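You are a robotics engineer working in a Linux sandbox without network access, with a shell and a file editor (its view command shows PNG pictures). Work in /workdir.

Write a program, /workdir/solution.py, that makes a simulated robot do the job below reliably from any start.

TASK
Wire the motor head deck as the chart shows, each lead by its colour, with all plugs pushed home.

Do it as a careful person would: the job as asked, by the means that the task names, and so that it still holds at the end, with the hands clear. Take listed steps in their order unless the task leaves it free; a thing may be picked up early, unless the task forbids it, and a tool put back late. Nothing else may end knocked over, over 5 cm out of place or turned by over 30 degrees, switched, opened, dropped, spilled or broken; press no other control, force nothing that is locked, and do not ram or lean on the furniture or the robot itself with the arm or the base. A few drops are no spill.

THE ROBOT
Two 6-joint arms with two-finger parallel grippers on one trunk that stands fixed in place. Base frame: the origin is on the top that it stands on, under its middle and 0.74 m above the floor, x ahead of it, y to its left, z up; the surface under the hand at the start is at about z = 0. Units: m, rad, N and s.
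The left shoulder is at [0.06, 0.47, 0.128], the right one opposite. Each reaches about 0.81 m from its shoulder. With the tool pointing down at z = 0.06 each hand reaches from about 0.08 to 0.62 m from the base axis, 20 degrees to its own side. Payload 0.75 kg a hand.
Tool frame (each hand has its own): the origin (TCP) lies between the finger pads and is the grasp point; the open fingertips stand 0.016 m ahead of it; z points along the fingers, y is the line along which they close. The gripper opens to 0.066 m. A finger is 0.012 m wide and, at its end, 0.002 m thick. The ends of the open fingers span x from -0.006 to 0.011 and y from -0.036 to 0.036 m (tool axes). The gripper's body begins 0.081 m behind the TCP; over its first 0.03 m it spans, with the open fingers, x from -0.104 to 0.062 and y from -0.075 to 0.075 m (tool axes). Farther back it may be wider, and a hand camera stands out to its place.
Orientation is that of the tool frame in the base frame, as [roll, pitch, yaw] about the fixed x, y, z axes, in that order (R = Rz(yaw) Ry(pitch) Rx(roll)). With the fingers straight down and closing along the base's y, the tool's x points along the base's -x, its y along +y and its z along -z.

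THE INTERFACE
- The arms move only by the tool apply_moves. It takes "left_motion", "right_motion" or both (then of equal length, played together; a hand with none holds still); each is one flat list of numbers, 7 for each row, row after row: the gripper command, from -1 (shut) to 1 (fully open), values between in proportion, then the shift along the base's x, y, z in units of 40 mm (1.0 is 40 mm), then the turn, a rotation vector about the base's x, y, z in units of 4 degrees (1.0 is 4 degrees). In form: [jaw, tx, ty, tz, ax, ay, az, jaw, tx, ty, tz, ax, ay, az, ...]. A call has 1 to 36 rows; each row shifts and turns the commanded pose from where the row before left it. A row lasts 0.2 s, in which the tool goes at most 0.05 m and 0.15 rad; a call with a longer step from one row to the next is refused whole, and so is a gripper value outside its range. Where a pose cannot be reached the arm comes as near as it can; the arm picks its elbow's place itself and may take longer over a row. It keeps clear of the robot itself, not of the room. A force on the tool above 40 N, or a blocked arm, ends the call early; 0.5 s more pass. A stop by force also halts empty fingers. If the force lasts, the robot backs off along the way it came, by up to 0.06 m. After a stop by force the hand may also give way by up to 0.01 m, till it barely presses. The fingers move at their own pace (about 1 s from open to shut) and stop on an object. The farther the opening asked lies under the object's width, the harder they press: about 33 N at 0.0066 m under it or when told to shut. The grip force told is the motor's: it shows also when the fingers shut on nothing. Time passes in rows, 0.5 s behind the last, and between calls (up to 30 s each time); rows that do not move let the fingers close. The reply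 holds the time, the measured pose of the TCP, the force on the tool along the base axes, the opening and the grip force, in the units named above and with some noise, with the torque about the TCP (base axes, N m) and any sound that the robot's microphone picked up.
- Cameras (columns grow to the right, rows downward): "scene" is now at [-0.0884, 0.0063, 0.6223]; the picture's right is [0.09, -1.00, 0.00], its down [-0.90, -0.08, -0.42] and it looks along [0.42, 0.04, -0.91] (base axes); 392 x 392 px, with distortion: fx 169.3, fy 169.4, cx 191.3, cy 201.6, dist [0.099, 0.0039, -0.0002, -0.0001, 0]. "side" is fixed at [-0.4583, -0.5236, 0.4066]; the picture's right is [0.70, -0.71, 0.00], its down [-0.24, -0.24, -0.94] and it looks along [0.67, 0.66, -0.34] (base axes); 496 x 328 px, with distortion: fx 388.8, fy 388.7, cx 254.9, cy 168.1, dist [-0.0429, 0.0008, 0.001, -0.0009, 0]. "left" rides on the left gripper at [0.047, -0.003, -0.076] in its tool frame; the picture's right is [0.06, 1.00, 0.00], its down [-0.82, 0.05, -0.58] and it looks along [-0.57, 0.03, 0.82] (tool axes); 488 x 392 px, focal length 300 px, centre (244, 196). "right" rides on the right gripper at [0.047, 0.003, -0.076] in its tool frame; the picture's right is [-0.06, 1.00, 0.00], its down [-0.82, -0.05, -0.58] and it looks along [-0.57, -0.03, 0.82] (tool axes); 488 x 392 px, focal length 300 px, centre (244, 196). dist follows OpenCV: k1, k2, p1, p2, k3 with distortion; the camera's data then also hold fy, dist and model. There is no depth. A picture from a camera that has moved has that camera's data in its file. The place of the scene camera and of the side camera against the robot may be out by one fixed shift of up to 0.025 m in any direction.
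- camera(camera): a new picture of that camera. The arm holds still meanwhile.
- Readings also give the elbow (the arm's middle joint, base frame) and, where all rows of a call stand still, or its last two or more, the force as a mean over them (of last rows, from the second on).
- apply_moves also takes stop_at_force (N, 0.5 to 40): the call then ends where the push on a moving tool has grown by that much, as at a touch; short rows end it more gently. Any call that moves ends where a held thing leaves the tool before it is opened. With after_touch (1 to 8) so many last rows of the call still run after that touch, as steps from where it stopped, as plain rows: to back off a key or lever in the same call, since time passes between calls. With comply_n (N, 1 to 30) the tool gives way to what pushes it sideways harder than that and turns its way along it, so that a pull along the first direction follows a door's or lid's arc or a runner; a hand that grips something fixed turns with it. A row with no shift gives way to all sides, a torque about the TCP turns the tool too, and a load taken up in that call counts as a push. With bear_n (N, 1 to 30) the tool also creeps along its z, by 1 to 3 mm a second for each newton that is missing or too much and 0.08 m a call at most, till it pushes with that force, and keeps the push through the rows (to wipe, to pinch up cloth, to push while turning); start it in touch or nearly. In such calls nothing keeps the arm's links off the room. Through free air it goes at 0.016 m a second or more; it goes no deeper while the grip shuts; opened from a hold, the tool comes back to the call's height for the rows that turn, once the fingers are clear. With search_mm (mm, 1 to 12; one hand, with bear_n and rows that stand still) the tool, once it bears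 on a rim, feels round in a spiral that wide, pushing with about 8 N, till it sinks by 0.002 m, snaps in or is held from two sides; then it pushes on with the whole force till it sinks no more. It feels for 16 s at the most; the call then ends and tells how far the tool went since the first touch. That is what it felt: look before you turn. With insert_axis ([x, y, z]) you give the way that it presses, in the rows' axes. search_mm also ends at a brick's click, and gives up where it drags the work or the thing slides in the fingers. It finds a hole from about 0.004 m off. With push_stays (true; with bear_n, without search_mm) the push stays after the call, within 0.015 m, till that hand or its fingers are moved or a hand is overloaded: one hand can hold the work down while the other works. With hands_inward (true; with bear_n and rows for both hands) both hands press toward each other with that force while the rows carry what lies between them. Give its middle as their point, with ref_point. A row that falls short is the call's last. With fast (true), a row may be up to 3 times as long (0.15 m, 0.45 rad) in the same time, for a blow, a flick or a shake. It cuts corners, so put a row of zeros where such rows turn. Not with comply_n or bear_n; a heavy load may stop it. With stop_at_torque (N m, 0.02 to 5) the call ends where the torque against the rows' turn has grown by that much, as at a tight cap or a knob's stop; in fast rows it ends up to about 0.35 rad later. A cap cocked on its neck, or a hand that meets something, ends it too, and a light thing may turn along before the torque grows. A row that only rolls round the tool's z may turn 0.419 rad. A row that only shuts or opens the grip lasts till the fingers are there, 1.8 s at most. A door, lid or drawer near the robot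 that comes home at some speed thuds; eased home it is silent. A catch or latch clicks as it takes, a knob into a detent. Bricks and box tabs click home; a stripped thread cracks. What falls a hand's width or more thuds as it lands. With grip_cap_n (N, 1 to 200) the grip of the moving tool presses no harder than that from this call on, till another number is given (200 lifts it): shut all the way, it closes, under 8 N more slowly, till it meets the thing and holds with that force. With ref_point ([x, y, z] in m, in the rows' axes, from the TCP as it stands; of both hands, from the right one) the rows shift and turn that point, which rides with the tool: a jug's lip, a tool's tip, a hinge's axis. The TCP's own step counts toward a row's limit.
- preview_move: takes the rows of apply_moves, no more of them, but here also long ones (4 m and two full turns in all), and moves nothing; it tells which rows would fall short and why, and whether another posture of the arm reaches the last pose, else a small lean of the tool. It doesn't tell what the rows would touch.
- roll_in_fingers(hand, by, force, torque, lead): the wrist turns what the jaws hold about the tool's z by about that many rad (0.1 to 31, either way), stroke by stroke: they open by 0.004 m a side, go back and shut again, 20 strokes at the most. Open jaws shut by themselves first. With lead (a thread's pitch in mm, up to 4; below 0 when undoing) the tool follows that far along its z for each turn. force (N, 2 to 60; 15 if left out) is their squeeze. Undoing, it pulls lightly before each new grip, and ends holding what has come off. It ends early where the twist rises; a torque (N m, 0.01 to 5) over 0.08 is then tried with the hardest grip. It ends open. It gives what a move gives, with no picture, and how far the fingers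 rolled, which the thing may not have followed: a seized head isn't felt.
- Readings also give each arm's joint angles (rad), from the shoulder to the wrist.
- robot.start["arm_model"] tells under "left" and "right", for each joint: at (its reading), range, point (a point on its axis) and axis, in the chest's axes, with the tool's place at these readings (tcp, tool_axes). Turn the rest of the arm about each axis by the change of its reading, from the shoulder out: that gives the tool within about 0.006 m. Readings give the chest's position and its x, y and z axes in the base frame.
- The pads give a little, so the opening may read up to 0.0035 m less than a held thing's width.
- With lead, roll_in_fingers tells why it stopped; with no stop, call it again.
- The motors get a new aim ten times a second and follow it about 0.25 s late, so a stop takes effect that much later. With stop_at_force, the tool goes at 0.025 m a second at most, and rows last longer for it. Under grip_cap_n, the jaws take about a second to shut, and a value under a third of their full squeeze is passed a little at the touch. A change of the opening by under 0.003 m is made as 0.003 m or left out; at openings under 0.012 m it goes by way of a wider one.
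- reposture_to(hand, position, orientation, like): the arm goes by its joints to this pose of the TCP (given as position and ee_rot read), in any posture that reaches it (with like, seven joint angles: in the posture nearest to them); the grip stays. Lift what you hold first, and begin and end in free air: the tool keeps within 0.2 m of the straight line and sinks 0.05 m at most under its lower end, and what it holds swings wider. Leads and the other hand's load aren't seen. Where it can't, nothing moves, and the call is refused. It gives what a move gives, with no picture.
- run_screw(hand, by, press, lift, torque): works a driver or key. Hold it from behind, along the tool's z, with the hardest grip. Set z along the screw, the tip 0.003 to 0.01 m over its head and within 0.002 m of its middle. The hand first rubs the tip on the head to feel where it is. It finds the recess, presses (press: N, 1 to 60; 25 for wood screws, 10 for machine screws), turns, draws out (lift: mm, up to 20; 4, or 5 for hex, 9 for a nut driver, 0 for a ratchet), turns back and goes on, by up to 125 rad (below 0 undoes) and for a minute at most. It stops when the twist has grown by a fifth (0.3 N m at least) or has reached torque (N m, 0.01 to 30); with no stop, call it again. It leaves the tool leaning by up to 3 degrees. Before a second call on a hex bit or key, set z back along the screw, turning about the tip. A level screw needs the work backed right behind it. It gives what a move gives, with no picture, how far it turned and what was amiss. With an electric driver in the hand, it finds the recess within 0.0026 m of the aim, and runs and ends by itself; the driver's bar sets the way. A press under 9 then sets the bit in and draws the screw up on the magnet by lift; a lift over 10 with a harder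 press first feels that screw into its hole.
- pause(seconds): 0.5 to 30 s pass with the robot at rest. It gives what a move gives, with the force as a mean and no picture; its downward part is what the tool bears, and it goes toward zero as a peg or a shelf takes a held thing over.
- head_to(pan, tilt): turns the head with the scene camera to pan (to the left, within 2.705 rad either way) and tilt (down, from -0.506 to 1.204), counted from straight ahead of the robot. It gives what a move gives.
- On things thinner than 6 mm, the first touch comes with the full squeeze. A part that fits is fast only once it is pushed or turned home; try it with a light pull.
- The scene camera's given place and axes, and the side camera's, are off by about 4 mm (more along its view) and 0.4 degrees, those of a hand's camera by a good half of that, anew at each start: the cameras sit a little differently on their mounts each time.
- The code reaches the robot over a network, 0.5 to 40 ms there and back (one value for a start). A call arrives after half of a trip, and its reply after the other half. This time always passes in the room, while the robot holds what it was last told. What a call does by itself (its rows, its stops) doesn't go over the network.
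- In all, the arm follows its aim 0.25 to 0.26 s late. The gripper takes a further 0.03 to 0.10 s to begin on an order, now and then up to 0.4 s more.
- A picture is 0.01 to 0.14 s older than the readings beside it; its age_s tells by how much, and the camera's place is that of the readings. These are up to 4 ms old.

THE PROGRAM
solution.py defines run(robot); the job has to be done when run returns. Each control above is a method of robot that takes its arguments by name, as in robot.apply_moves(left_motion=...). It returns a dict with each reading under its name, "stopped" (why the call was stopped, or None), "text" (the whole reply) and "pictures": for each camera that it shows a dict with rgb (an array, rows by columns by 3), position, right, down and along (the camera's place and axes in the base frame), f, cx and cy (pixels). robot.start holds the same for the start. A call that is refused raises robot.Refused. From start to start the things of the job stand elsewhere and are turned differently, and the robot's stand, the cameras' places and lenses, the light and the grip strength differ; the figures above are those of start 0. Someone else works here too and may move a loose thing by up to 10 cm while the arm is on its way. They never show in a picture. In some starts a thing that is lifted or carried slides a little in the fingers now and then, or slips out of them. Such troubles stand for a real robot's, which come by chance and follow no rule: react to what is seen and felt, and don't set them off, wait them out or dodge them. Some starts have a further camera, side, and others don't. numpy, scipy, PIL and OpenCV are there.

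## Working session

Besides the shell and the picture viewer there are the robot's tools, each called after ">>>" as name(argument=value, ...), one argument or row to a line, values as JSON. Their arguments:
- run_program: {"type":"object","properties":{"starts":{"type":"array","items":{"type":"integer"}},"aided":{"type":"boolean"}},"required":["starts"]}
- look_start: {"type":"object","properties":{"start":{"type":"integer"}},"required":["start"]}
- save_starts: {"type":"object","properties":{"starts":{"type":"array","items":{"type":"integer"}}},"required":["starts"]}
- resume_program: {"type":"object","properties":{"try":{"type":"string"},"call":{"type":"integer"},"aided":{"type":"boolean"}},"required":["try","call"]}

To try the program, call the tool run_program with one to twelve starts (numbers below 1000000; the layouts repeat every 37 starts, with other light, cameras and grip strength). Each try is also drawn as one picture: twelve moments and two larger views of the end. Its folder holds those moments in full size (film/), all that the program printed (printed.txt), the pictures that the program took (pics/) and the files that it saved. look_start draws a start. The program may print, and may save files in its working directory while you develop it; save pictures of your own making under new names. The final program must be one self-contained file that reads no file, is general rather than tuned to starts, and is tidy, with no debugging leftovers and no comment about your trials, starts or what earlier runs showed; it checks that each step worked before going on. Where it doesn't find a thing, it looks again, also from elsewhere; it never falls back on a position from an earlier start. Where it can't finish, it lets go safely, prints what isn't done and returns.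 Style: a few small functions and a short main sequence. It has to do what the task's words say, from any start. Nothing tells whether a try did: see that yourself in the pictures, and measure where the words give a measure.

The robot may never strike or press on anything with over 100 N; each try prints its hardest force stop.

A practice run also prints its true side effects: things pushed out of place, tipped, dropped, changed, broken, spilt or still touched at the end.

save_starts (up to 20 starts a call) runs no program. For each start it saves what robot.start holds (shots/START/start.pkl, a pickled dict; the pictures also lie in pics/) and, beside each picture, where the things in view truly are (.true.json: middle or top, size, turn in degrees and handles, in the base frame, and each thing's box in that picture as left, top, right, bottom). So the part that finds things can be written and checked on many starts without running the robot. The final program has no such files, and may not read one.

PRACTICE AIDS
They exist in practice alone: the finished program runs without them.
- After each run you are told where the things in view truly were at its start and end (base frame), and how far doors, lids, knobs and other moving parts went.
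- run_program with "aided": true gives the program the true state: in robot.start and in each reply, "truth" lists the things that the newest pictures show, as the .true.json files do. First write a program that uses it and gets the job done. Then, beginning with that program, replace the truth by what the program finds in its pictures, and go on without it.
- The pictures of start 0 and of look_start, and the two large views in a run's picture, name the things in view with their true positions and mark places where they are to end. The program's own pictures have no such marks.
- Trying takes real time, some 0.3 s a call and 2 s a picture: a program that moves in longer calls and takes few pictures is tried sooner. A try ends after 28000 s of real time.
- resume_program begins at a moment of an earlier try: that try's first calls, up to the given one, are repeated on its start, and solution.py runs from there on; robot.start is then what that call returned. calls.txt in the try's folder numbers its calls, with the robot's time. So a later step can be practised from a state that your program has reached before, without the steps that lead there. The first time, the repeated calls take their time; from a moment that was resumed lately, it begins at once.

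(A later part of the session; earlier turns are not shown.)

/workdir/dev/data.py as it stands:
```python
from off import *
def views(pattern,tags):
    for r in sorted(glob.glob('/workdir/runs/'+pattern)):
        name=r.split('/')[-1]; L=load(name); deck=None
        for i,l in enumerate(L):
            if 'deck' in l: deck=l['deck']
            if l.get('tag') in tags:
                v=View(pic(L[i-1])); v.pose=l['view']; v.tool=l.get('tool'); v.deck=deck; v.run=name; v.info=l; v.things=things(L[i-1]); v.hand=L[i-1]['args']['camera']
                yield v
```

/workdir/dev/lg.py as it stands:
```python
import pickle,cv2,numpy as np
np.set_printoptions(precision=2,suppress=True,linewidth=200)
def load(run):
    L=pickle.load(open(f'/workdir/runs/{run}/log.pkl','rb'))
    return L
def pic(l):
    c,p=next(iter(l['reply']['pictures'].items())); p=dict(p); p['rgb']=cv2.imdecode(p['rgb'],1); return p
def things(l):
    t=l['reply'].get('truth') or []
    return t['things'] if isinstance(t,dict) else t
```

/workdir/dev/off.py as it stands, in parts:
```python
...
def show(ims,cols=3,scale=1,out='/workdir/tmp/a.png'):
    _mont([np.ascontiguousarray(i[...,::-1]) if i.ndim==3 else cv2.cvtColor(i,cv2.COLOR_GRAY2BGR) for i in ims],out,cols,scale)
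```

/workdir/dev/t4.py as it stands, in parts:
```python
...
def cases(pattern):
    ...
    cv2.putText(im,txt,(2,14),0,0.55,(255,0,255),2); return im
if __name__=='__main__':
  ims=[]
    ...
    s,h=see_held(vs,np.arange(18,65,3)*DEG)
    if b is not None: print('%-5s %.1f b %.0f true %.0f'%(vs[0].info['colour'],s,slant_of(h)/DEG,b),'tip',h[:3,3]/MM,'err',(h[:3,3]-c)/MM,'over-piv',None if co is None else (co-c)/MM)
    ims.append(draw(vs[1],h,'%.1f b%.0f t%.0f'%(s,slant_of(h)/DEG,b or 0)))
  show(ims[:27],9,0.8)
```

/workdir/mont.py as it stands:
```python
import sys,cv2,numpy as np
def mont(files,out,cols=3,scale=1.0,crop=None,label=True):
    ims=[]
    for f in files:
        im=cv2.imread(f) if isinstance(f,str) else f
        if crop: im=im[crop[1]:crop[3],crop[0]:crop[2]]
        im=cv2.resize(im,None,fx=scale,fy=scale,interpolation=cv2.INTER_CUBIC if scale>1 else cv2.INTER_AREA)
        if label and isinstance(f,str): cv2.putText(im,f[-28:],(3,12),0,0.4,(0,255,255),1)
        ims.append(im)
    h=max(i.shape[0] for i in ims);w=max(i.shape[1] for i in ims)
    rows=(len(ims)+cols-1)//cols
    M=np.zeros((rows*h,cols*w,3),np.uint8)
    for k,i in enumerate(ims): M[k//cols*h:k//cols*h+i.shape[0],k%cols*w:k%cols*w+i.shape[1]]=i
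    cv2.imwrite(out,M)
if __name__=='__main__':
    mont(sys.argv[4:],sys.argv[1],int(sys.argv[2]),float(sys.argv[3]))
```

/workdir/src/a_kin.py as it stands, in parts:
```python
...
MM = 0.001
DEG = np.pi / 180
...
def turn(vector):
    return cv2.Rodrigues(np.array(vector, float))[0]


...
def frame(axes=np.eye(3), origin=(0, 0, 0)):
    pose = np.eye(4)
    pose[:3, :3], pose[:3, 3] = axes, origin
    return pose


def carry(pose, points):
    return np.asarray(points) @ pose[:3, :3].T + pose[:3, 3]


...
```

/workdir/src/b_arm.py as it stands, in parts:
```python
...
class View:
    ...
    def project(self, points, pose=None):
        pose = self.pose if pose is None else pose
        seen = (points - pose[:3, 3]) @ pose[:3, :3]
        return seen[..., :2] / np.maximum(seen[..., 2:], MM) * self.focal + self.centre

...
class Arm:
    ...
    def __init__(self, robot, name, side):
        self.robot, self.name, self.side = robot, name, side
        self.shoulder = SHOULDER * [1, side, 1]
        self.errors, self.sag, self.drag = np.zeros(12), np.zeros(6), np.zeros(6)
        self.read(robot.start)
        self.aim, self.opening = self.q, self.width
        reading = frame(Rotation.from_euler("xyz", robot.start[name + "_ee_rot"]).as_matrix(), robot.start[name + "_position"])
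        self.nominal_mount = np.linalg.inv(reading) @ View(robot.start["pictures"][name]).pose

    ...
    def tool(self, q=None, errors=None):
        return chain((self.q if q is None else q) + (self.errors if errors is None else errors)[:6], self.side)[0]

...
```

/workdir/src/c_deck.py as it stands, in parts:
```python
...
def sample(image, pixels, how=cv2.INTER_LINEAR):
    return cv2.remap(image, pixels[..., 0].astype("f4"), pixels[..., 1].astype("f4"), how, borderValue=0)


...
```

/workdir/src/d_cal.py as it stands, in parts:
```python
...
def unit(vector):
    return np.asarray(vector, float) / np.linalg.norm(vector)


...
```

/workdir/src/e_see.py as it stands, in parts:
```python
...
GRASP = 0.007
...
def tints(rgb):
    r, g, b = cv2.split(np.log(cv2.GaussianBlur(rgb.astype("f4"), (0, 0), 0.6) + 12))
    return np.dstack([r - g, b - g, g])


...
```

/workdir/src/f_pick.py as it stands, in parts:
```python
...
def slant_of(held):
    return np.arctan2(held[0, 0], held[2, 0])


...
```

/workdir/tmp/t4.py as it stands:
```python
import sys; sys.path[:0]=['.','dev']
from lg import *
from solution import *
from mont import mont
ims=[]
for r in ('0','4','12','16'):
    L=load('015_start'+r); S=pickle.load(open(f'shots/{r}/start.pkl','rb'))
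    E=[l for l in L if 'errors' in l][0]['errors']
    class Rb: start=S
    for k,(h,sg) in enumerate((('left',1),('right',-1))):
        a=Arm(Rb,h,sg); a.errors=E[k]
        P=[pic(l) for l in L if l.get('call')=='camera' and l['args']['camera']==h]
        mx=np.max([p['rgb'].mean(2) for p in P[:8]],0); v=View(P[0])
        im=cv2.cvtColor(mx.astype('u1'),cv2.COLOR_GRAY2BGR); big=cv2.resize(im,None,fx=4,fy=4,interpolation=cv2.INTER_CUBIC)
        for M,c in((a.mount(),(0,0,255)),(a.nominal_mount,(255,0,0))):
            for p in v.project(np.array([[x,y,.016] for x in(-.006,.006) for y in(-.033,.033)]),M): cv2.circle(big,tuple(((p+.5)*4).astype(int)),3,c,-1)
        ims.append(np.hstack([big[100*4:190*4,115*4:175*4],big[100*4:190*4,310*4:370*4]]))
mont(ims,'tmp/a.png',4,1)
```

View /workdir/tmp/a.png

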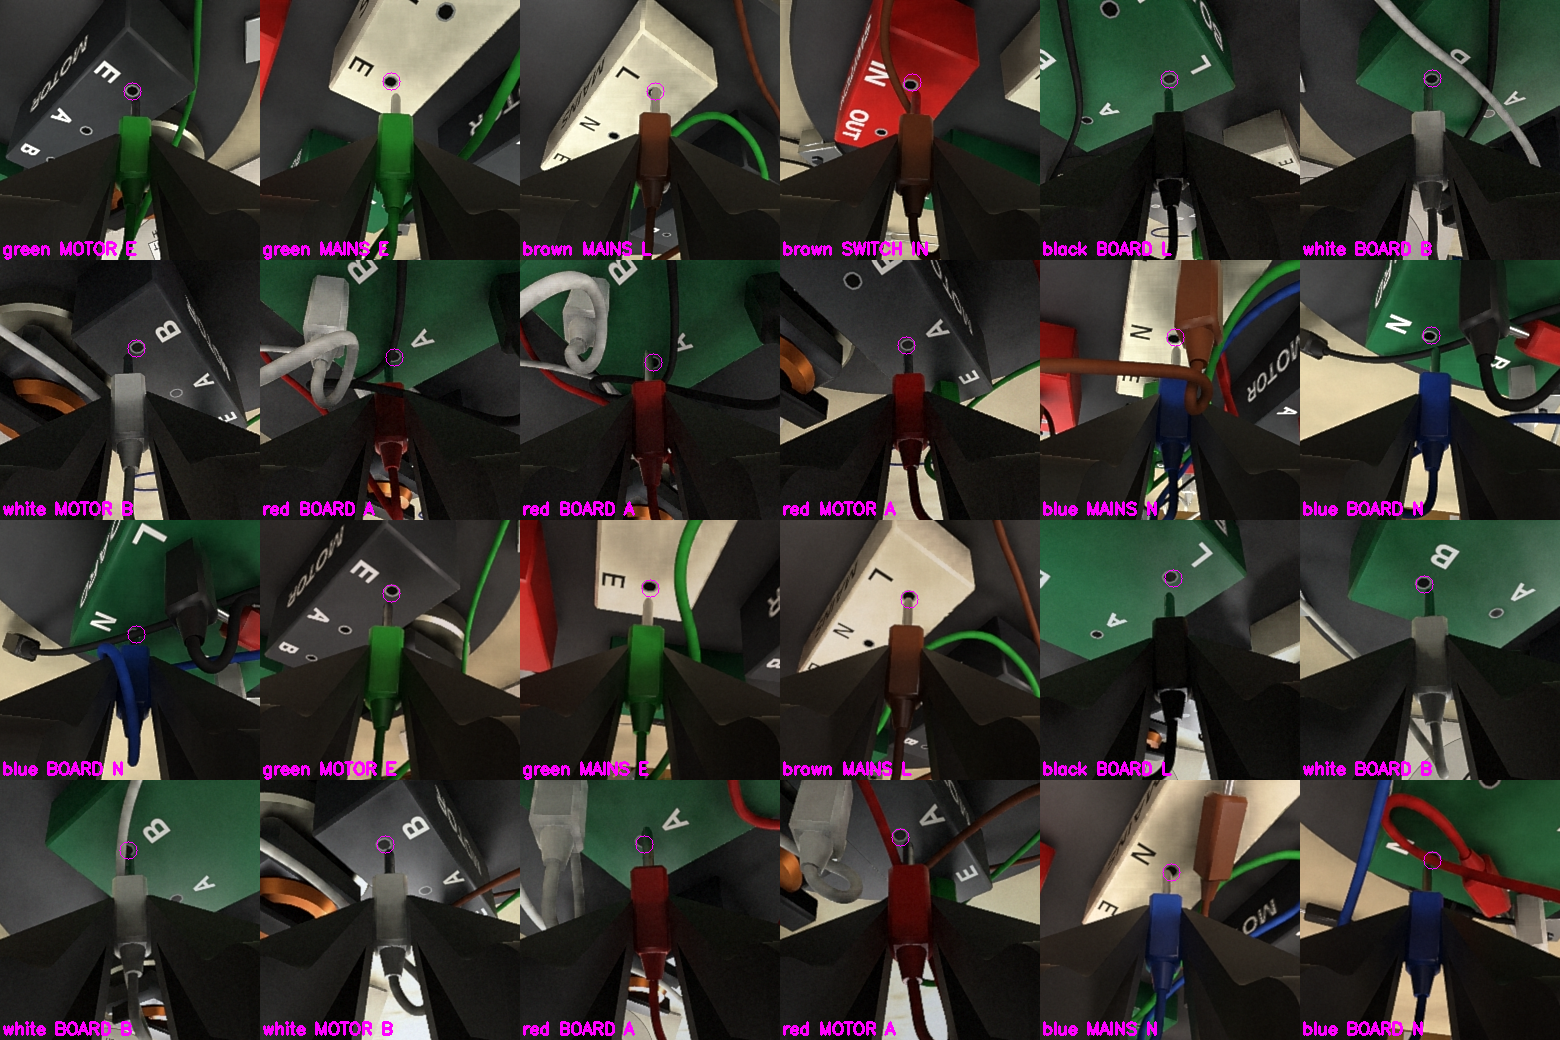

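```bash
cd /workdir/dev; cat > t6.py <<'E'
from t4 import *
ims=[]
for vs,o,b,c,co in cases(sys.argv[1]):
    v=vs[1]
    im=cv2.resize(v.rgb[30:230,199:289],None,fx=2.5,fy=2.5,interpolation=cv2.INTER_CUBIC)
    im=(255*(im/255.)**0.7).astype('u1')
    cv2.putText(im,'%.0f'%(b or 0),(2,14),0,0.55,(255,0,255),2)
    ims.append(im)
print(len(ims)); show(ims[int(sys.argv[2]):int(sys.argv[3])],7,1)
E
python3 t6.py '018*' 0 14; python3 t4.py '018*' | cut -c1-120 ; python3 t6.py '018*' 13 27
```

```text
26
green 4.6 b 25 true 24 tip [12.5 -0.5 43.1] err [-0.3 -1.6  3. ] over-piv [ 0.6 -0.1  1.2]
green 5.1 b 27 true 23 tip [15.  -0.5 41.3] err [-1.8 -1.5  7.9] over-piv [-0.8 -0.2  1. ]
brown 4.4 b 24 true 34 tip [13.2 -0.5 44.4] err [-3.2 -1.4  3.8] over-piv [ 0.8 -1.6  0.9]
brown 5.3 b 32 true 30 tip [17.  -0.2 39.7] err [-2.   0.4  4.8] over-piv [-0.3  2.3 -0.3]
black 5.4 b 31 true 30 tip [14.6  0.9 42.4] err [-0.5  0.1  3.4] over-piv [ 0.7 -1.2 -1.5]
red   4.2 b 25 true 25 tip [ 9.4  0.9 41.2] err [ 1.2  0.3 -4.1] over-piv [ 0.3 -0.9 -0.9]
red   4.5 b 15 true 40 tip [ 7.1  0.7 42. ] err [-9.2  0.2 10. ] over-piv [ 1.  -0.9 -0.4]
red   5.4 b 29 true 28 tip [13.1  0.7 42.5] err [-1.3  0.9  3.2] over-piv [ 0.5 -0.  -0.3]
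blue  5.2 b 37 true 35 tip [18.2 -0.2 41. ] err [ 0.8 -0.9  2.4] over-piv [ 1.5 -0.7 -0.1]
blue  5.1 b 35 true 33 tip [17.  -0.9 41.6] err [-0.3 -2.5  2.4] over-piv [-0.4  0.8  0.7]
blue  4.1 b 25 true 24 tip [10.1 -0.5 40.8] err [-0.3 -1.3  0.5] over-piv [-0.3  0.6  1.3]
green 5.0 b 33 true 32 tip [15.9  0.7 41.2] err [ 0.3 -0.8  4.3] over-piv [ 1.  -2.8 -0.3]
green 5.2 b 43 true 41 tip [21.3  0.7 35.8] err [ 0.8 -0.   3.7] over-piv None
green 5.3 b 37 true 35 tip [18.5  0.3 37.5] err [-0.2 -1.   4.7] over-piv [-0.7 -1.7  0.6]
brown 4.6 b 24 true 34 tip [12.6  1.2 45.6] err [-4.4 -0.6  9.3] over-piv [ 0.7 -3.   0.3]
black 4.9 b 33 true 31 tip [15.3 -0.2 39.9] err [-0.1  0.4  1.7] over-piv [-0.2  2.5 -1.2]
red   4.7 b 32 true 51 tip [17.2 -0.5 40.4] err [-5.8 -0.1  7.8] over-piv [2.5 2.1 0.1]
red   4.5 b 29 true 25 tip [16.6 -1.4 43.1] err [-2.5 -0.2 13.5] over-piv [ 0.1  2.2 -1.4]
blue  4.4 b 19 true 29 tip [ 8.8  0.5 44.4] err [-2.5 -0.8  4.6] over-piv [ 1.3 -2.  -0.1]
blue  4.8 b 44 true 42 tip [19.6  0.7 35.7] err [ 0.8 -1.1  2.8] over-piv None
blue  5.1 b 35 true 34 tip [15.7  0.4 39. ] err [ 0.1 -0.8  3.8] over-piv [ 0.2 -1.3  1. ]
26
```

View /workdir/tmp/a.png

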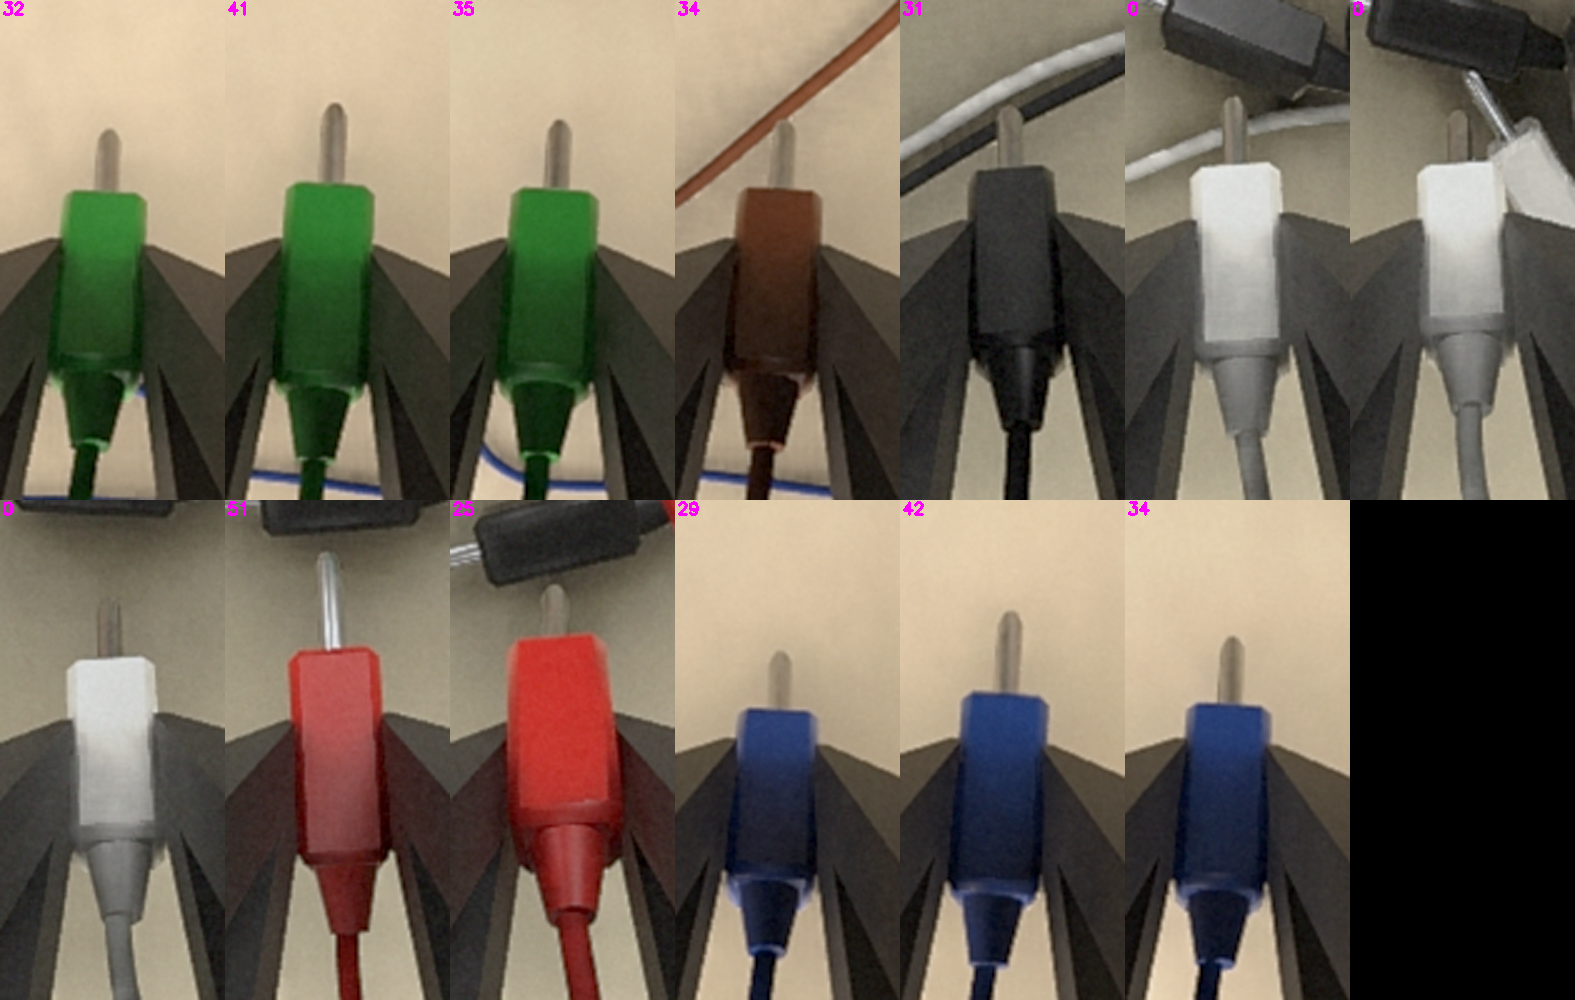

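```bash
cd /workdir/dev; cat > t7.py <<'E'
from t4 import *
import time
M=dict(cone=9,r1=3.9,r2=2.5,pin=14,half=5.5,front=12.7,pr=1.85,shoulder=4.6)
def held_outline(M=M):
    """rows: x,y,z (mm from the body's middle), weight; grouped by the picture direction in which the bench lies"""
    def line(start,end,count,weight): return np.c_[np.linspace(start,end,count)*MM,np.full(count,weight/count)]
    def side(s): return np.r_[line((11,s*M['half'],4.3),(4,s*M['half'],4.3),5,1),line((20,s*M['pr'],0),(24,s*M['pr'],0),3,0.4),
                              line((-13-M['cone']*0.45,s*(M['r1']*0.55+M['r2']*0.45),0),(-13-M['cone']*0.95,s*(M['r1']*0.05+M['r2']*0.95),0),5,0.7)]
    up=np.r_[line((M['front'],-4,5.2),(M['front'],-2.6,5.2),3,0.75),line((M['front'],4,5.2),(M['front'],2.6,5.2),3,0.75),line((12.5+M['pin'],-0.5,1.2),(12.5+M['pin'],0.5,1.2),3,0.8)]
    down=np.r_[line((-13,-4.3,-M['shoulder']),(-13,4.3,-M['shoulder']),2,0.8),line((-13-M['cone'],-2.1,-1.3),(-13-M['cone'],2.1,-1.3),2,0.4)]
    return side(1),side(-1),up,down
WAYS=((1,0),(-1,0),(0,-1),(0,1))
def edge_maps(view):
    seen=tints(view.rgb); rel=seen-np.median(seen[:100].reshape(-1,3),axis=0)
    bench=np.exp(-0.5*(((rel-[0,0,-0.1])/[0.09,0.09,0.45])**2).sum(2)).astype('f4')
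    smooth=cv2.GaussianBlur(view.rgb.astype('f4'),(0,0),0.7); maps=[]
    for right,down in WAYS:
        slope=np.linalg.norm(cv2.Sobel(smooth,-1,abs(right),abs(down),scale=0.125),axis=2)
        maps.append(slope/(cv2.dilate(slope,np.ones((1+6*abs(down),1+6*abs(right))))+4)*np.roll(bench,(-3*down,-3*right),(0,1)))
    return maps
PAD2=np.array([-0.001,0,0.009])
def axes_of(slant,tilt=0): return turn(tilt*X)@turn((np.pi/2-slant)*-Y)@np.diag([1,-1,-1])
def see_held2(views,slants,M=M,prior=1):
    view=views[0]; maps=np.mean([edge_maps(v) for v in views],axis=0)
    camera=np.linalg.inv(view.tool)@view.pose; outline=held_outline(M)
    ray=unit(PAD2+[0.014,0,0.015]-camera[:3,3]); basis=np.array([unit(np.cross(Y,ray)),Y,ray]); best=(0,0,0,np.zeros(3))
    tilts=[0]
    for cell,reach in (((0.5,0.5,2),(16,6,6)),((0.15,0.15,0.6),(3,4,4))):
        shifts=best[3]+np.array(list(itertools.product(*(np.arange(-n,n+1) for n in reach))))*cell@basis*MM; fits=[]
        for slant,tilt in itertools.product(slants,tilts):
            axes=axes_of(slant,tilt)
            # turn about the front edge in the fine stage
            base=PAD2+axes@[GRASP,0,0] if len(tilts)==1 else anchor-axes@[0.013,0,0.005]
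            score=sum(sample(m,view.project(base+shifts[:,None]+part[:,:3]@axes.T,camera))@part[:,3] for m,part in zip(maps,outline))
            off=(base+shifts-PAD2)@axes-[GRASP,0,0]
            score-=prior*((off/[0.014,0.012,0.014])**2).sum(1)
            k=score.argmax(); fits.append((score[k],slant,tilt,shifts[k],base+shifts[k],off[k]))
        best=max(fits,key=lambda f:f[0])
        anchor=best[4]-best[3]+axes_of(best[1],best[2])@[0.013,0,0.005]
        if len(slants)>1: slants=best[1]+np.arange(-3,3.1,1)*DEG
        tilts=np.arange(-3,3.1,1.5)*DEG
    axes=axes_of(best[1],best[2])
    return best[0],frame(axes,best[4]+axes@[0.027,0,0]),best[5],best[2]
def draw2(v,h,txt,M=M):
    im=cv2.resize(v.rgb[30:230,199:289],None,fx=2.5,fy=2.5,interpolation=cv2.INTER_CUBIC); im=(255*(im/255.)**0.7).astype('u1')
    for part in held_outline(M):
        for p in carry(v.tool@h,part[:,:3]-0.027*X): cv2.circle(im,tuple(((v.project(p)-[199,30]+0.5)*2.5-0.5).round().astype(int)),1,(255,0,255),-1)
    cv2.putText(im,txt,(2,14),0,0.55,(255,0,255),2); return im
if __name__=='__main__':
  ims=[]
  for vs,o,b,c,co in cases(sys.argv[1]):
    t=time.time(); s,h,off,tilt=see_held2(vs,np.arange(16,65,3)*DEG); t=time.time()-t
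    if b is not None: print('%-5s %.1f b %.0f true %.0f'%(vs[0].info['colour'],s,slant_of(h)/DEG,b),'tip',h[:3,3]/MM,'err',(h[:3,3]-c)/MM,'off',off/MM,'tilt %.1f'%(tilt/DEG),'%.2fs'%t)
    ims.append(draw2(vs[1],h,'%.1f b%.0f t%.0f'%(s,slant_of(h)/DEG,b or 0)))
  show(ims[12:26],7,1)
E
python3 t7.py '018*'
```

```text
green 2.7 b 25 true 24 tip [13.2  0.  40.4] err [ 0.3 -1.1  0.2] off [ 0.4  1.6 -0.4] tilt -3.0 0.31s
green 2.9 b 25 true 23 tip [14.8 -0.5 40.3] err [-2.  -1.5  7. ] off [1.1 0.5 1.1] tilt 0.0 0.30s
brown 2.5 b 34 true 34 tip [17.8 -1.1 37.7] err [ 1.4 -2.  -2.8] off [ 0.3 -0.4 -0.5] tilt 3.0 0.30s
brown 2.6 b 32 true 30 tip [16.7 -0.5 39.6] err [-2.2  0.1  4.7] off [ 1.3 -0.3 -1.2] tilt 1.5 0.31s
black 2.8 b 21 true 30 tip [12.3  1.  40.9] err [-2.8  0.3  2. ] off [ 0.5 -1.   1. ] tilt 0.0 0.29s
red   2.8 b 25 true 25 tip [ 9.6  0.9 40. ] err [ 1.4  0.2 -5.3] off [-1.5 -1.7 -3.5] tilt 1.5 0.28s
red   2.8 b 42 true 40 tip [15.8  0.9 35.4] err [-0.5  0.4  3.4] off [-3.1 -0.9 -5.2] tilt 0.0 0.30s
red   2.8 b 31 true 28 tip [12.7  0.6 44. ] err [-1.6  0.8  4.7] off [ 3.1 -0.6 -6.2] tilt 0.0 0.28s
blue  2.7 b 38 true 35 tip [17.5 -0.  42.9] err [ 0.1 -0.7  4.4] off [ 4.2  0.  -6.3] tilt 0.0 0.26s
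blue  2.6 b 36 true 33 tip [16.4 -0.7 43.3] err [-0.9 -2.2  4.1] off [ 4.   0.7 -6.1] tilt 0.0 0.29s
blue  2.5 b 27 true 24 tip [ 8.1  0.  46.6] err [-2.3 -0.7  6.2] off [ 3.6 -0.  -9. ] tilt 0.0 0.30s
green 2.5 b 34 true 32 tip [15.3  1.2 43.2] err [-0.3 -0.3  6.3] off [ 3.5 -0.3 -5.7] tilt -1.5 0.29s
green 2.4 b 41 true 41 tip [22.4  0.6 30.6] err [ 2.  -0.1 -1.6] off [-2.4 -0.6  3.6] tilt 0.0 0.30s
green 2.6 b 37 true 35 tip [18.2  0.4 37.8] err [-0.5 -1.   5.1] off [ 0.6 -0.4 -2. ] tilt 0.0 0.29s
brown 2.1 b 60 true 34 tip [24.8  0.6 29.9] err [ 7.9 -1.3 -6.4] off [-1.2 -1.1 -5.2] tilt 1.5 0.28s
black 2.4 b 33 true 31 tip [14.4 -0.4 41.9] err [-1.   0.1  3.6] off [ 2.   0.4 -5. ] tilt 0.0 0.29s
red   1.9 b 40 true 51 tip [19.6  0.1 37.8] err [-3.3  0.5  5.2] off [ 1.3  0.6 -2.7] tilt -1.5 0.30s
red   2.0 b 26 true 25 tip [18.  -1.4 34.1] err [-1.1 -0.1  4.5] off [-3.1  0.7  6.1] tilt 1.5 0.29s
blue  2.4 b 31 true 29 tip [12.9  0.8 40.5] err [ 1.6 -0.5  0.7] off [ 0.2  0.  -4.3] tilt -1.5 0.28s
blue  2.5 b 45 true 42 tip [19.5  0.9 36.2] err [ 0.8 -0.9  3.3] off [-0.2 -0.2 -4.7] tilt -1.5 0.30s
blue  2.8 b 36 true 34 tip [15.4  0.8 39.8] err [-0.2 -0.4  4.6] off [ 0.5  0.  -4.9] tilt -1.5 0.28s
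```

View /workdir/tmp/a.png

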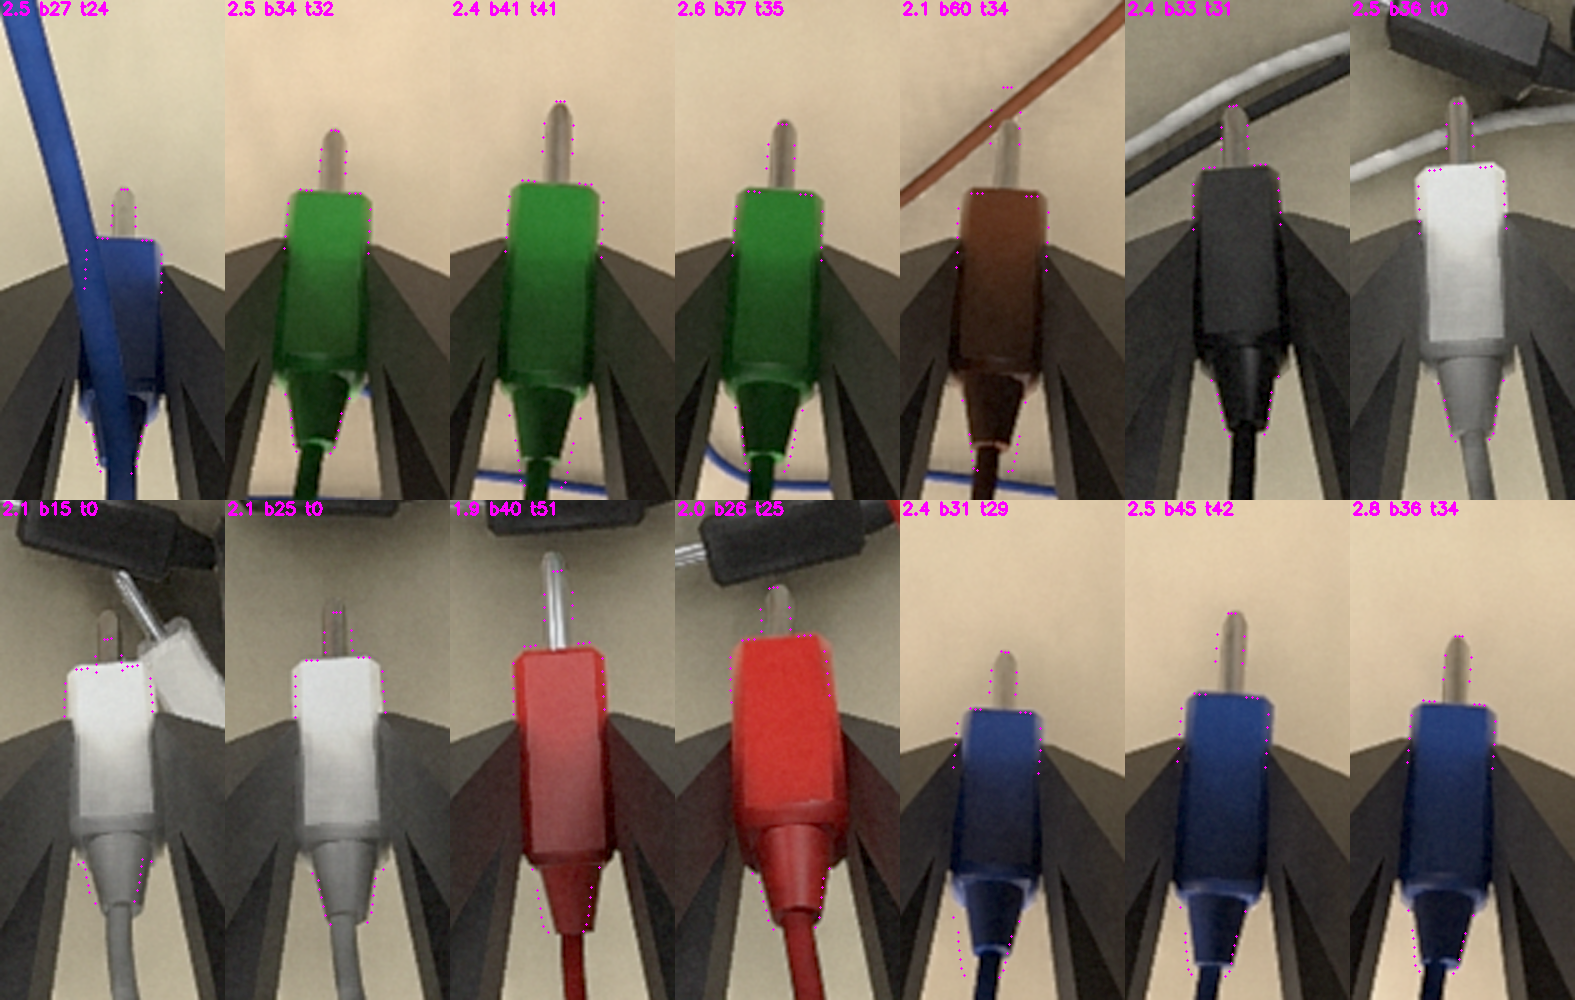

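```bash
cd /workdir/dev; cat > t8.py <<'E'
from t7 import *
ims=[]
C=list(cases('018*'))
for k in (14,16,19,21):
    vs=C[k][0]
    v=vs[1]; seen=tints(v.rgb); rel=seen-np.median(seen[:100].reshape(-1,3),axis=0)
    bench=np.exp(-0.5*(((rel-[0,0,-0.1])/[0.09,0.09,0.45])**2).sum(2))
    m=np.mean([edge_maps(v) for v in vs],axis=0)
    print(rel[190,232],rel[190,258],rel[100,220],rel[60,230])
    for a in (vs[0].rgb,v.rgb,np.dstack([bench*255]*3),np.dstack([m[0],m[1],m[2]+m[3]])*255):
        ims.append(cv2.resize(np.clip(a,0,255).astype('u1')[30:230,199:289],None,fx=2,fy=2,interpolation=cv2.INTER_NEAREST))
show(ims,8,1)
E
python3 t8.py
```

```text
[-0.8 -0.5 -1.7] [-0.  -0.3 -1.7] [ 0.  -0.  -0.2] [ 0. -0. -0.]
[ 0.3  0.1 -2.4] [ 0.1 -0.1 -1.8] [ 0.   0.  -0.3] [ 0.  -0.  -0.1]
[ 0.  -0.   0.1] [-0.  -0.   0.2] [ 0.  -0.  -0.1] [ 0.  -0.1 -0.7]
[-0.  -0.   0.1] [ 0.1  0.  -0.2] [ 0. -0.  0.] [ 0.  -0.  -0.3]
```

View /workdir/tmp/a.png

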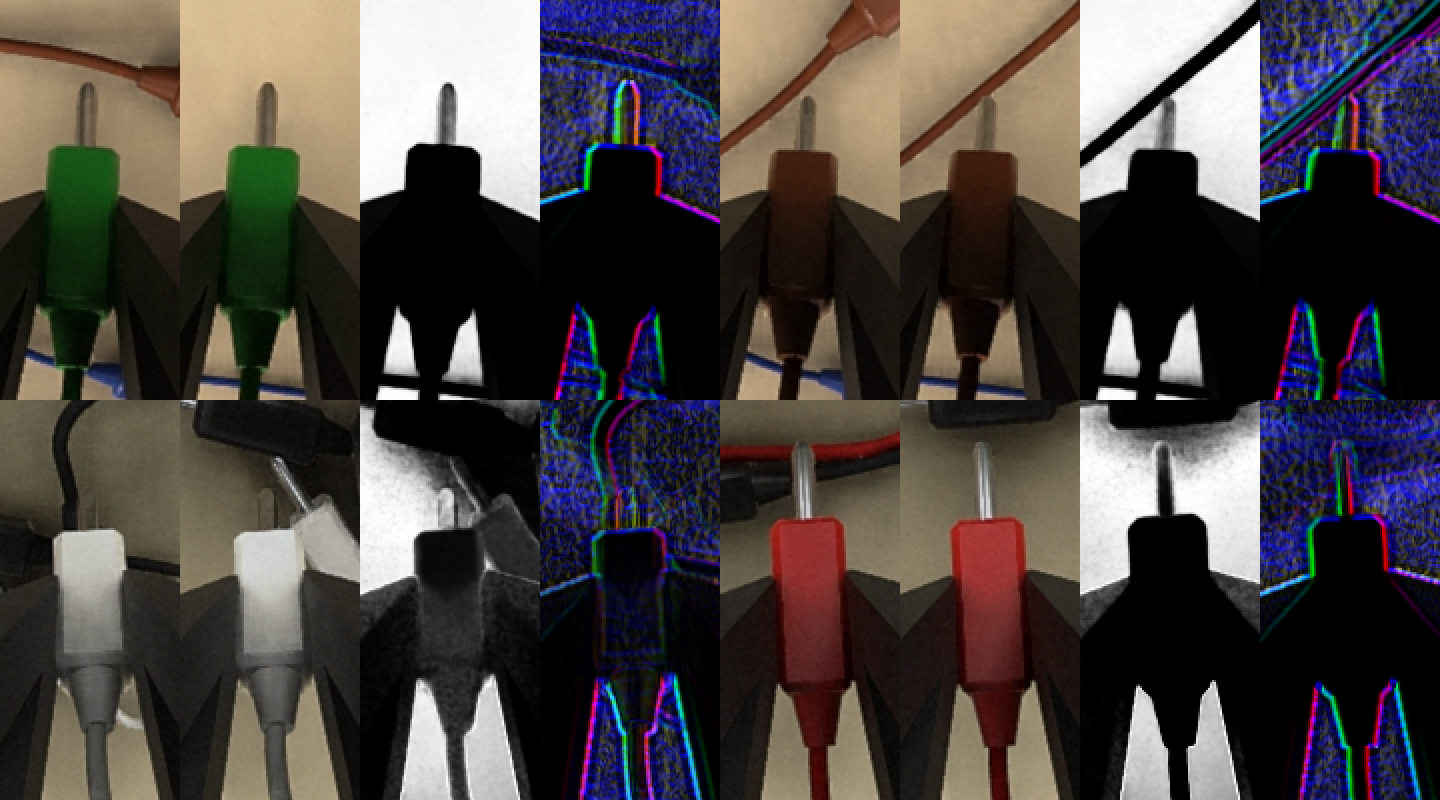

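```bash
cd /workdir/dev; sed -i 's/return side(1),side(-1),up,down/return side(-1),side(1),up,down/; s/)))+4)\*np.roll/)))+5)*np.roll/' t7.py; python3 t7.py '018*'
```

```text
green 4.3 b 26 true 24 tip [11.2  0.2 46.5] err [-1.7 -0.9  6.4] off [ 5.1  0.8 -5.5] tilt -1.5 0.25s
green 5.3 b 24 true 23 tip [14.7 -0.7 39.8] err [-2.  -1.7  6.4] off [0.5 0.7 1.8] tilt 0.0 0.26s
brown 4.5 b 25 true 34 tip [13.1 -0.6 44.6] err [-3.4 -1.5  4.1] off [ 4.2  0.6 -2.3] tilt 0.0 0.28s
brown 5.2 b 23 true 30 tip [15.1 -0.3 38. ] err [-3.9  0.3  3.2] off [-1.   0.3  3.4] tilt 0.0 0.26s
black 5.3 b 22 true 30 tip [12.1  1.  41.9] err [-2.9  0.2  3. ] off [ 1.5 -1.  -0.2] tilt 0.0 0.26s
red   3.8 b 18 true 25 tip [ 4.6  1.  47.8] err [-3.6  0.4  2.5] off [ 4.6 -1.  -6.6] tilt 0.0 0.26s
red   4.8 b 42 true 40 tip [15.8  0.9 35.4] err [-0.5  0.4  3.4] off [-3.1 -0.9 -5.2] tilt 0.0 0.25s
red   5.6 b 22 true 28 tip [10.9  0.8 42.4] err [-3.4  1.   3.1] off [ 1.4 -0.8 -1.4] tilt 0.0 0.25s
blue  5.3 b 24 true 35 tip [14.3  0.3 42.4] err [-3.1 -0.4  3.8] off [2.7 0.6 0.4] tilt -1.5 0.26s
blue  5.3 b 35 true 33 tip [16.2 -0.7 44. ] err [-1.1 -2.2  4.8] off [ 4.6  0.7 -6. ] tilt 0.0 0.26s
blue  4.2 b 26 true 24 tip [ 7.9 -0.  46.2] err [-2.5 -0.8  5.9] off [ 3.4  0.  -8.3] tilt 0.0 0.26s
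green 5.0 b 33 true 32 tip [15.4  1.2 42.8] err [-0.2 -0.3  5.8] off [ 3.2 -0.3 -4.7] tilt -1.5 0.25s
green 4.8 b 43 true 41 tip [21.1  1.2 36.5] err [0.7 0.4 4.3] off [ 1.2 -0.5 -2.6] tilt -1.5 0.25s
green 5.1 b 37 true 35 tip [18.2  0.9 38.5] err [-0.6 -0.4  5.7] off [ 1.1 -0.1 -2.4] tilt -1.5 0.23s
brown 4.5 b 19 true 34 tip [12.3  1.7 41.3] err [-4.6 -0.2  4.9] off [ 0.9 -0.8  2.1] tilt -1.5 0.24s
black 4.3 b 22 true 31 tip [12.4 -0.1 39.5] err [-3.1  0.4  1.3] off [-0.7  0.1  1. ] tilt 0.0 0.25s
red   4.1 b 39 true 51 tip [19.4 -1.2 37.9] err [-3.5 -0.8  5.3] off [ 1.3  0.4 -2.4] tilt 1.5 0.24s
red   3.9 b 26 true 25 tip [18.2 -1.4 33.3] err [-0.9 -0.1  3.7] off [-3.7  0.8  6.6] tilt 1.5 0.25s
blue  3.8 b 31 true 29 tip [11.3  0.6 45.4] err [-0.1 -0.7  5.7] off [ 3.6 -0.6 -8.3] tilt 0.0 0.24s
blue  4.9 b 45 true 42 tip [19.3  1.2 37.4] err [ 0.5 -0.6  4.5] off [ 0.4 -0.4 -5.7] tilt -1.5 0.22s
blue  4.8 b 36 true 34 tip [15.3  0.3 40.2] err [-0.2 -0.8  5. ] off [ 0.8 -0.3 -5.1] tilt 0.0 0.23s
```

View /workdir/tmp/a.png

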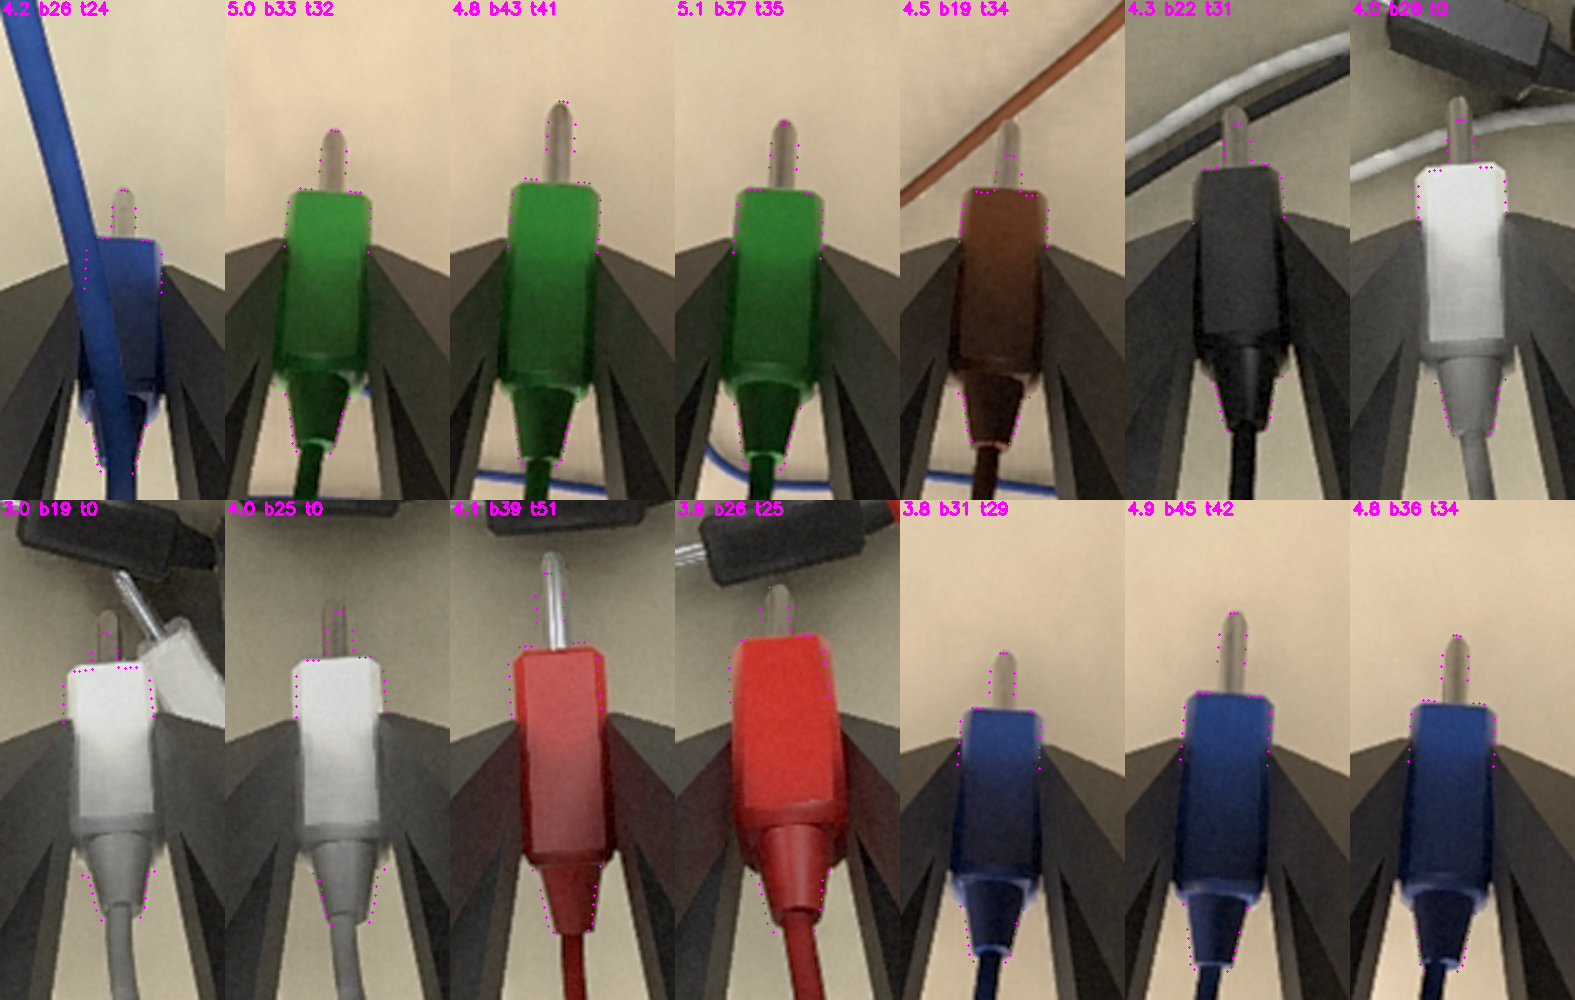

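```bash
cd /workdir/dev; cat > t9.py <<'E'
from t7 import *
from scipy.optimize import minimize
C=[(vs,b,c) for vs,o,b,c,co in cases('018*') if b is not None]
D=[]
for vs,b,c in C:
    v=vs[0]; maps=np.mean([edge_maps(v) for v in vs],axis=0); cam=np.linalg.inv(v.tool)@v.pose
    D.append((v,maps,cam,b*DEG,c))
def best(d,M):
    v,maps,cam,b,c=d; out=held_outline(M); fits=[]
    ray=unit(c-cam[:3,3]); basis=np.array([unit(np.cross(Y,ray)),Y,ray])
    shifts=np.array(list(itertools.product(np.arange(-10,11),np.arange(-9,10),[0])))*0.25@basis*MM
    for tilt in np.arange(-3,3.1,1)*DEG:
      for db in (-1,0,1):
        axes=axes_of(b+db*DEG,tilt); base=c-axes@[0.027,0,0]
        score=sum(sample(m,v.project(base+shifts[:,None]+part[:,:3]@axes.T,cam))@part[:,3] for m,part in zip(maps,out))
        fits.append((score.max(),tilt,db,shifts[score.argmax()]))
    return max(fits,key=lambda f:f[0])
M=dict(M,cone=8)
def total(M): return np.mean([best(d,M)[0] for d in D])
cur=total(M); print(cur)
for rep in range(3):
  for k in M:
    step=0.3 if k in('cone','pin','front','shoulder') else 0.12
    for s in (1,-1):
        while True:
            T=dict(M); T[k]+=s*step; t=total(T)
            if t>cur: M,cur=T,t
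            else: break
  print(cur,{k:round(x,2) for k,x in M.items()})
for d in D:
    f=best(d,M); print('%.1f tilt %.0f db %d'%(f[0],f[1]/DEG,f[2]),f[3]/MM)
E
time python3 t9.py
```

```text
3.8997346788788128
4.628584713778811 {'cone': 6.5, 'r1': 3.42, 'r2': 2.5, 'pin': 14.3, 'half': 5.38, 'front': 12.7, 'pr': 1.61, 'shoulder': 7.0}
4.628584713778811 {'cone': 6.5, 'r1': 3.42, 'r2': 2.5, 'pin': 14.3, 'half': 5.38, 'front': 12.7, 'pr': 1.61, 'shoulder': 7.0}
4.628584713778811 {'cone': 6.5, 'r1': 3.42, 'r2': 2.5, 'pin': 14.3, 'half': 5.38, 'front': 12.7, 'pr': 1.61, 'shoulder': 7.0}
4.4 tilt -1 db -1 [ 0.  -1.5  0. ]
4.5 tilt 0 db -1 [-0.2 -2.  -0.1]
4.7 tilt 0 db 1 [ 0.5 -1.5  0.1]
5.0 tilt 1 db 1 [-1.  -0.2 -0.3]
5.1 tilt 0 db 1 [0.2 0.2 0.1]
4.6 tilt 0 db 0 [-0.5  0.2 -0.2]
4.5 tilt 0 db 0 [0.2 0.5 0.1]
5.4 tilt 0 db 1 [-0.5  1.  -0.1]
5.3 tilt -1 db 1 [ 1.  -0.8  0.3]
5.1 tilt -1 db 1 [ 0. -2.  0.]
4.1 tilt 0 db 1 [-0.2 -1.  -0.1]
4.9 tilt -1 db -1 [ 1.  -0.5  0.3]
4.7 tilt -1 db -1 [1.2 0.2 0.3]
5.1 tilt -1 db -1 [ 0.5 -0.8  0.1]
4.0 tilt -1 db 0 [ 0.7 -0.5  0.2]
3.9 tilt 0 db 1 [-0.2  0.2 -0.1]
3.6 tilt 1 db 1 [ 0.5 -0.5  0.1]
4.0 tilt 1 db 0 [-0.2  0.2 -0.1]
4.2 tilt 0 db 1 [ 1.4 -0.8  0.4]
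5.1 tilt -2 db 0 [ 1.2 -0.5  0.3]
4.8 tilt -1 db 1 [ 1.  -0.5  0.3]
real	0m24.394s
user	0m23.895s
sys	0m0.108s
```

```bash
cd /workdir/dev; cat > t10.py <<'E'
from t7 import *
import pickle
C=[(vs,b,c) for vs,o,b,c,co in cases('018*') if b is not None]
M=dict(M,**{'cone': 6.5, 'r1': 3.42, 'r2': 2.5, 'pin': 14.3, 'half': 5.38, 'front': 12.7, 'pr': 1.61, 'shoulder': 7.0})
ims=[]
for k in (1,7,9,12,13,19):
    vs,b,c=C[k]; v=vs[1]
    s,h,off,tilt=see_held2(vs,np.arange(16,65,3)*DEG,M)
    print(slant_of(h)/DEG,b,(h[:3,3]-c)/MM)
    S=5; im=cv2.resize(v.rgb[55:225,217:271],None,fx=S,fy=S,interpolation=cv2.INTER_CUBIC); im=(255*(im/255.)**0.6).astype('u1')
    P=lambda p:tuple(((v.project(carry(v.tool@h,np.array(p)*MM-0.027*X))-[217,55]+0.5)*S-0.5).round().astype(int))
    for part in held_outline(M):
        for p in part: cv2.circle(im,P(p[:3]/MM),2,(255,0,255),-1)
    for z in (5.4,-5.4):
        for x in (13,-13): cv2.line(im,P((x,-5.4,z)),P((x,5.4,z)),(0,255,255),1)
    ims.append(im)
show(ims,6,1)
E
python3 t10.py
```

```text
33.000000000000014 23.29017363863306 [ 1.1 -1.6  3.5]
29.000000000000007 27.77382396585154 [-0.4  1.  -0.1]
34.00000000000001 32.840454197845204 [ 0.2 -2.5 -0.1]
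41.00972327649352 41.17073361379094 [0.9 0.4 2.1]
35.00922700539023 34.58083114826023 [ 0.3 -0.5  1.2]
42.009764986129134 42.17057199962437 [ 1.1 -0.7  0.4]
```

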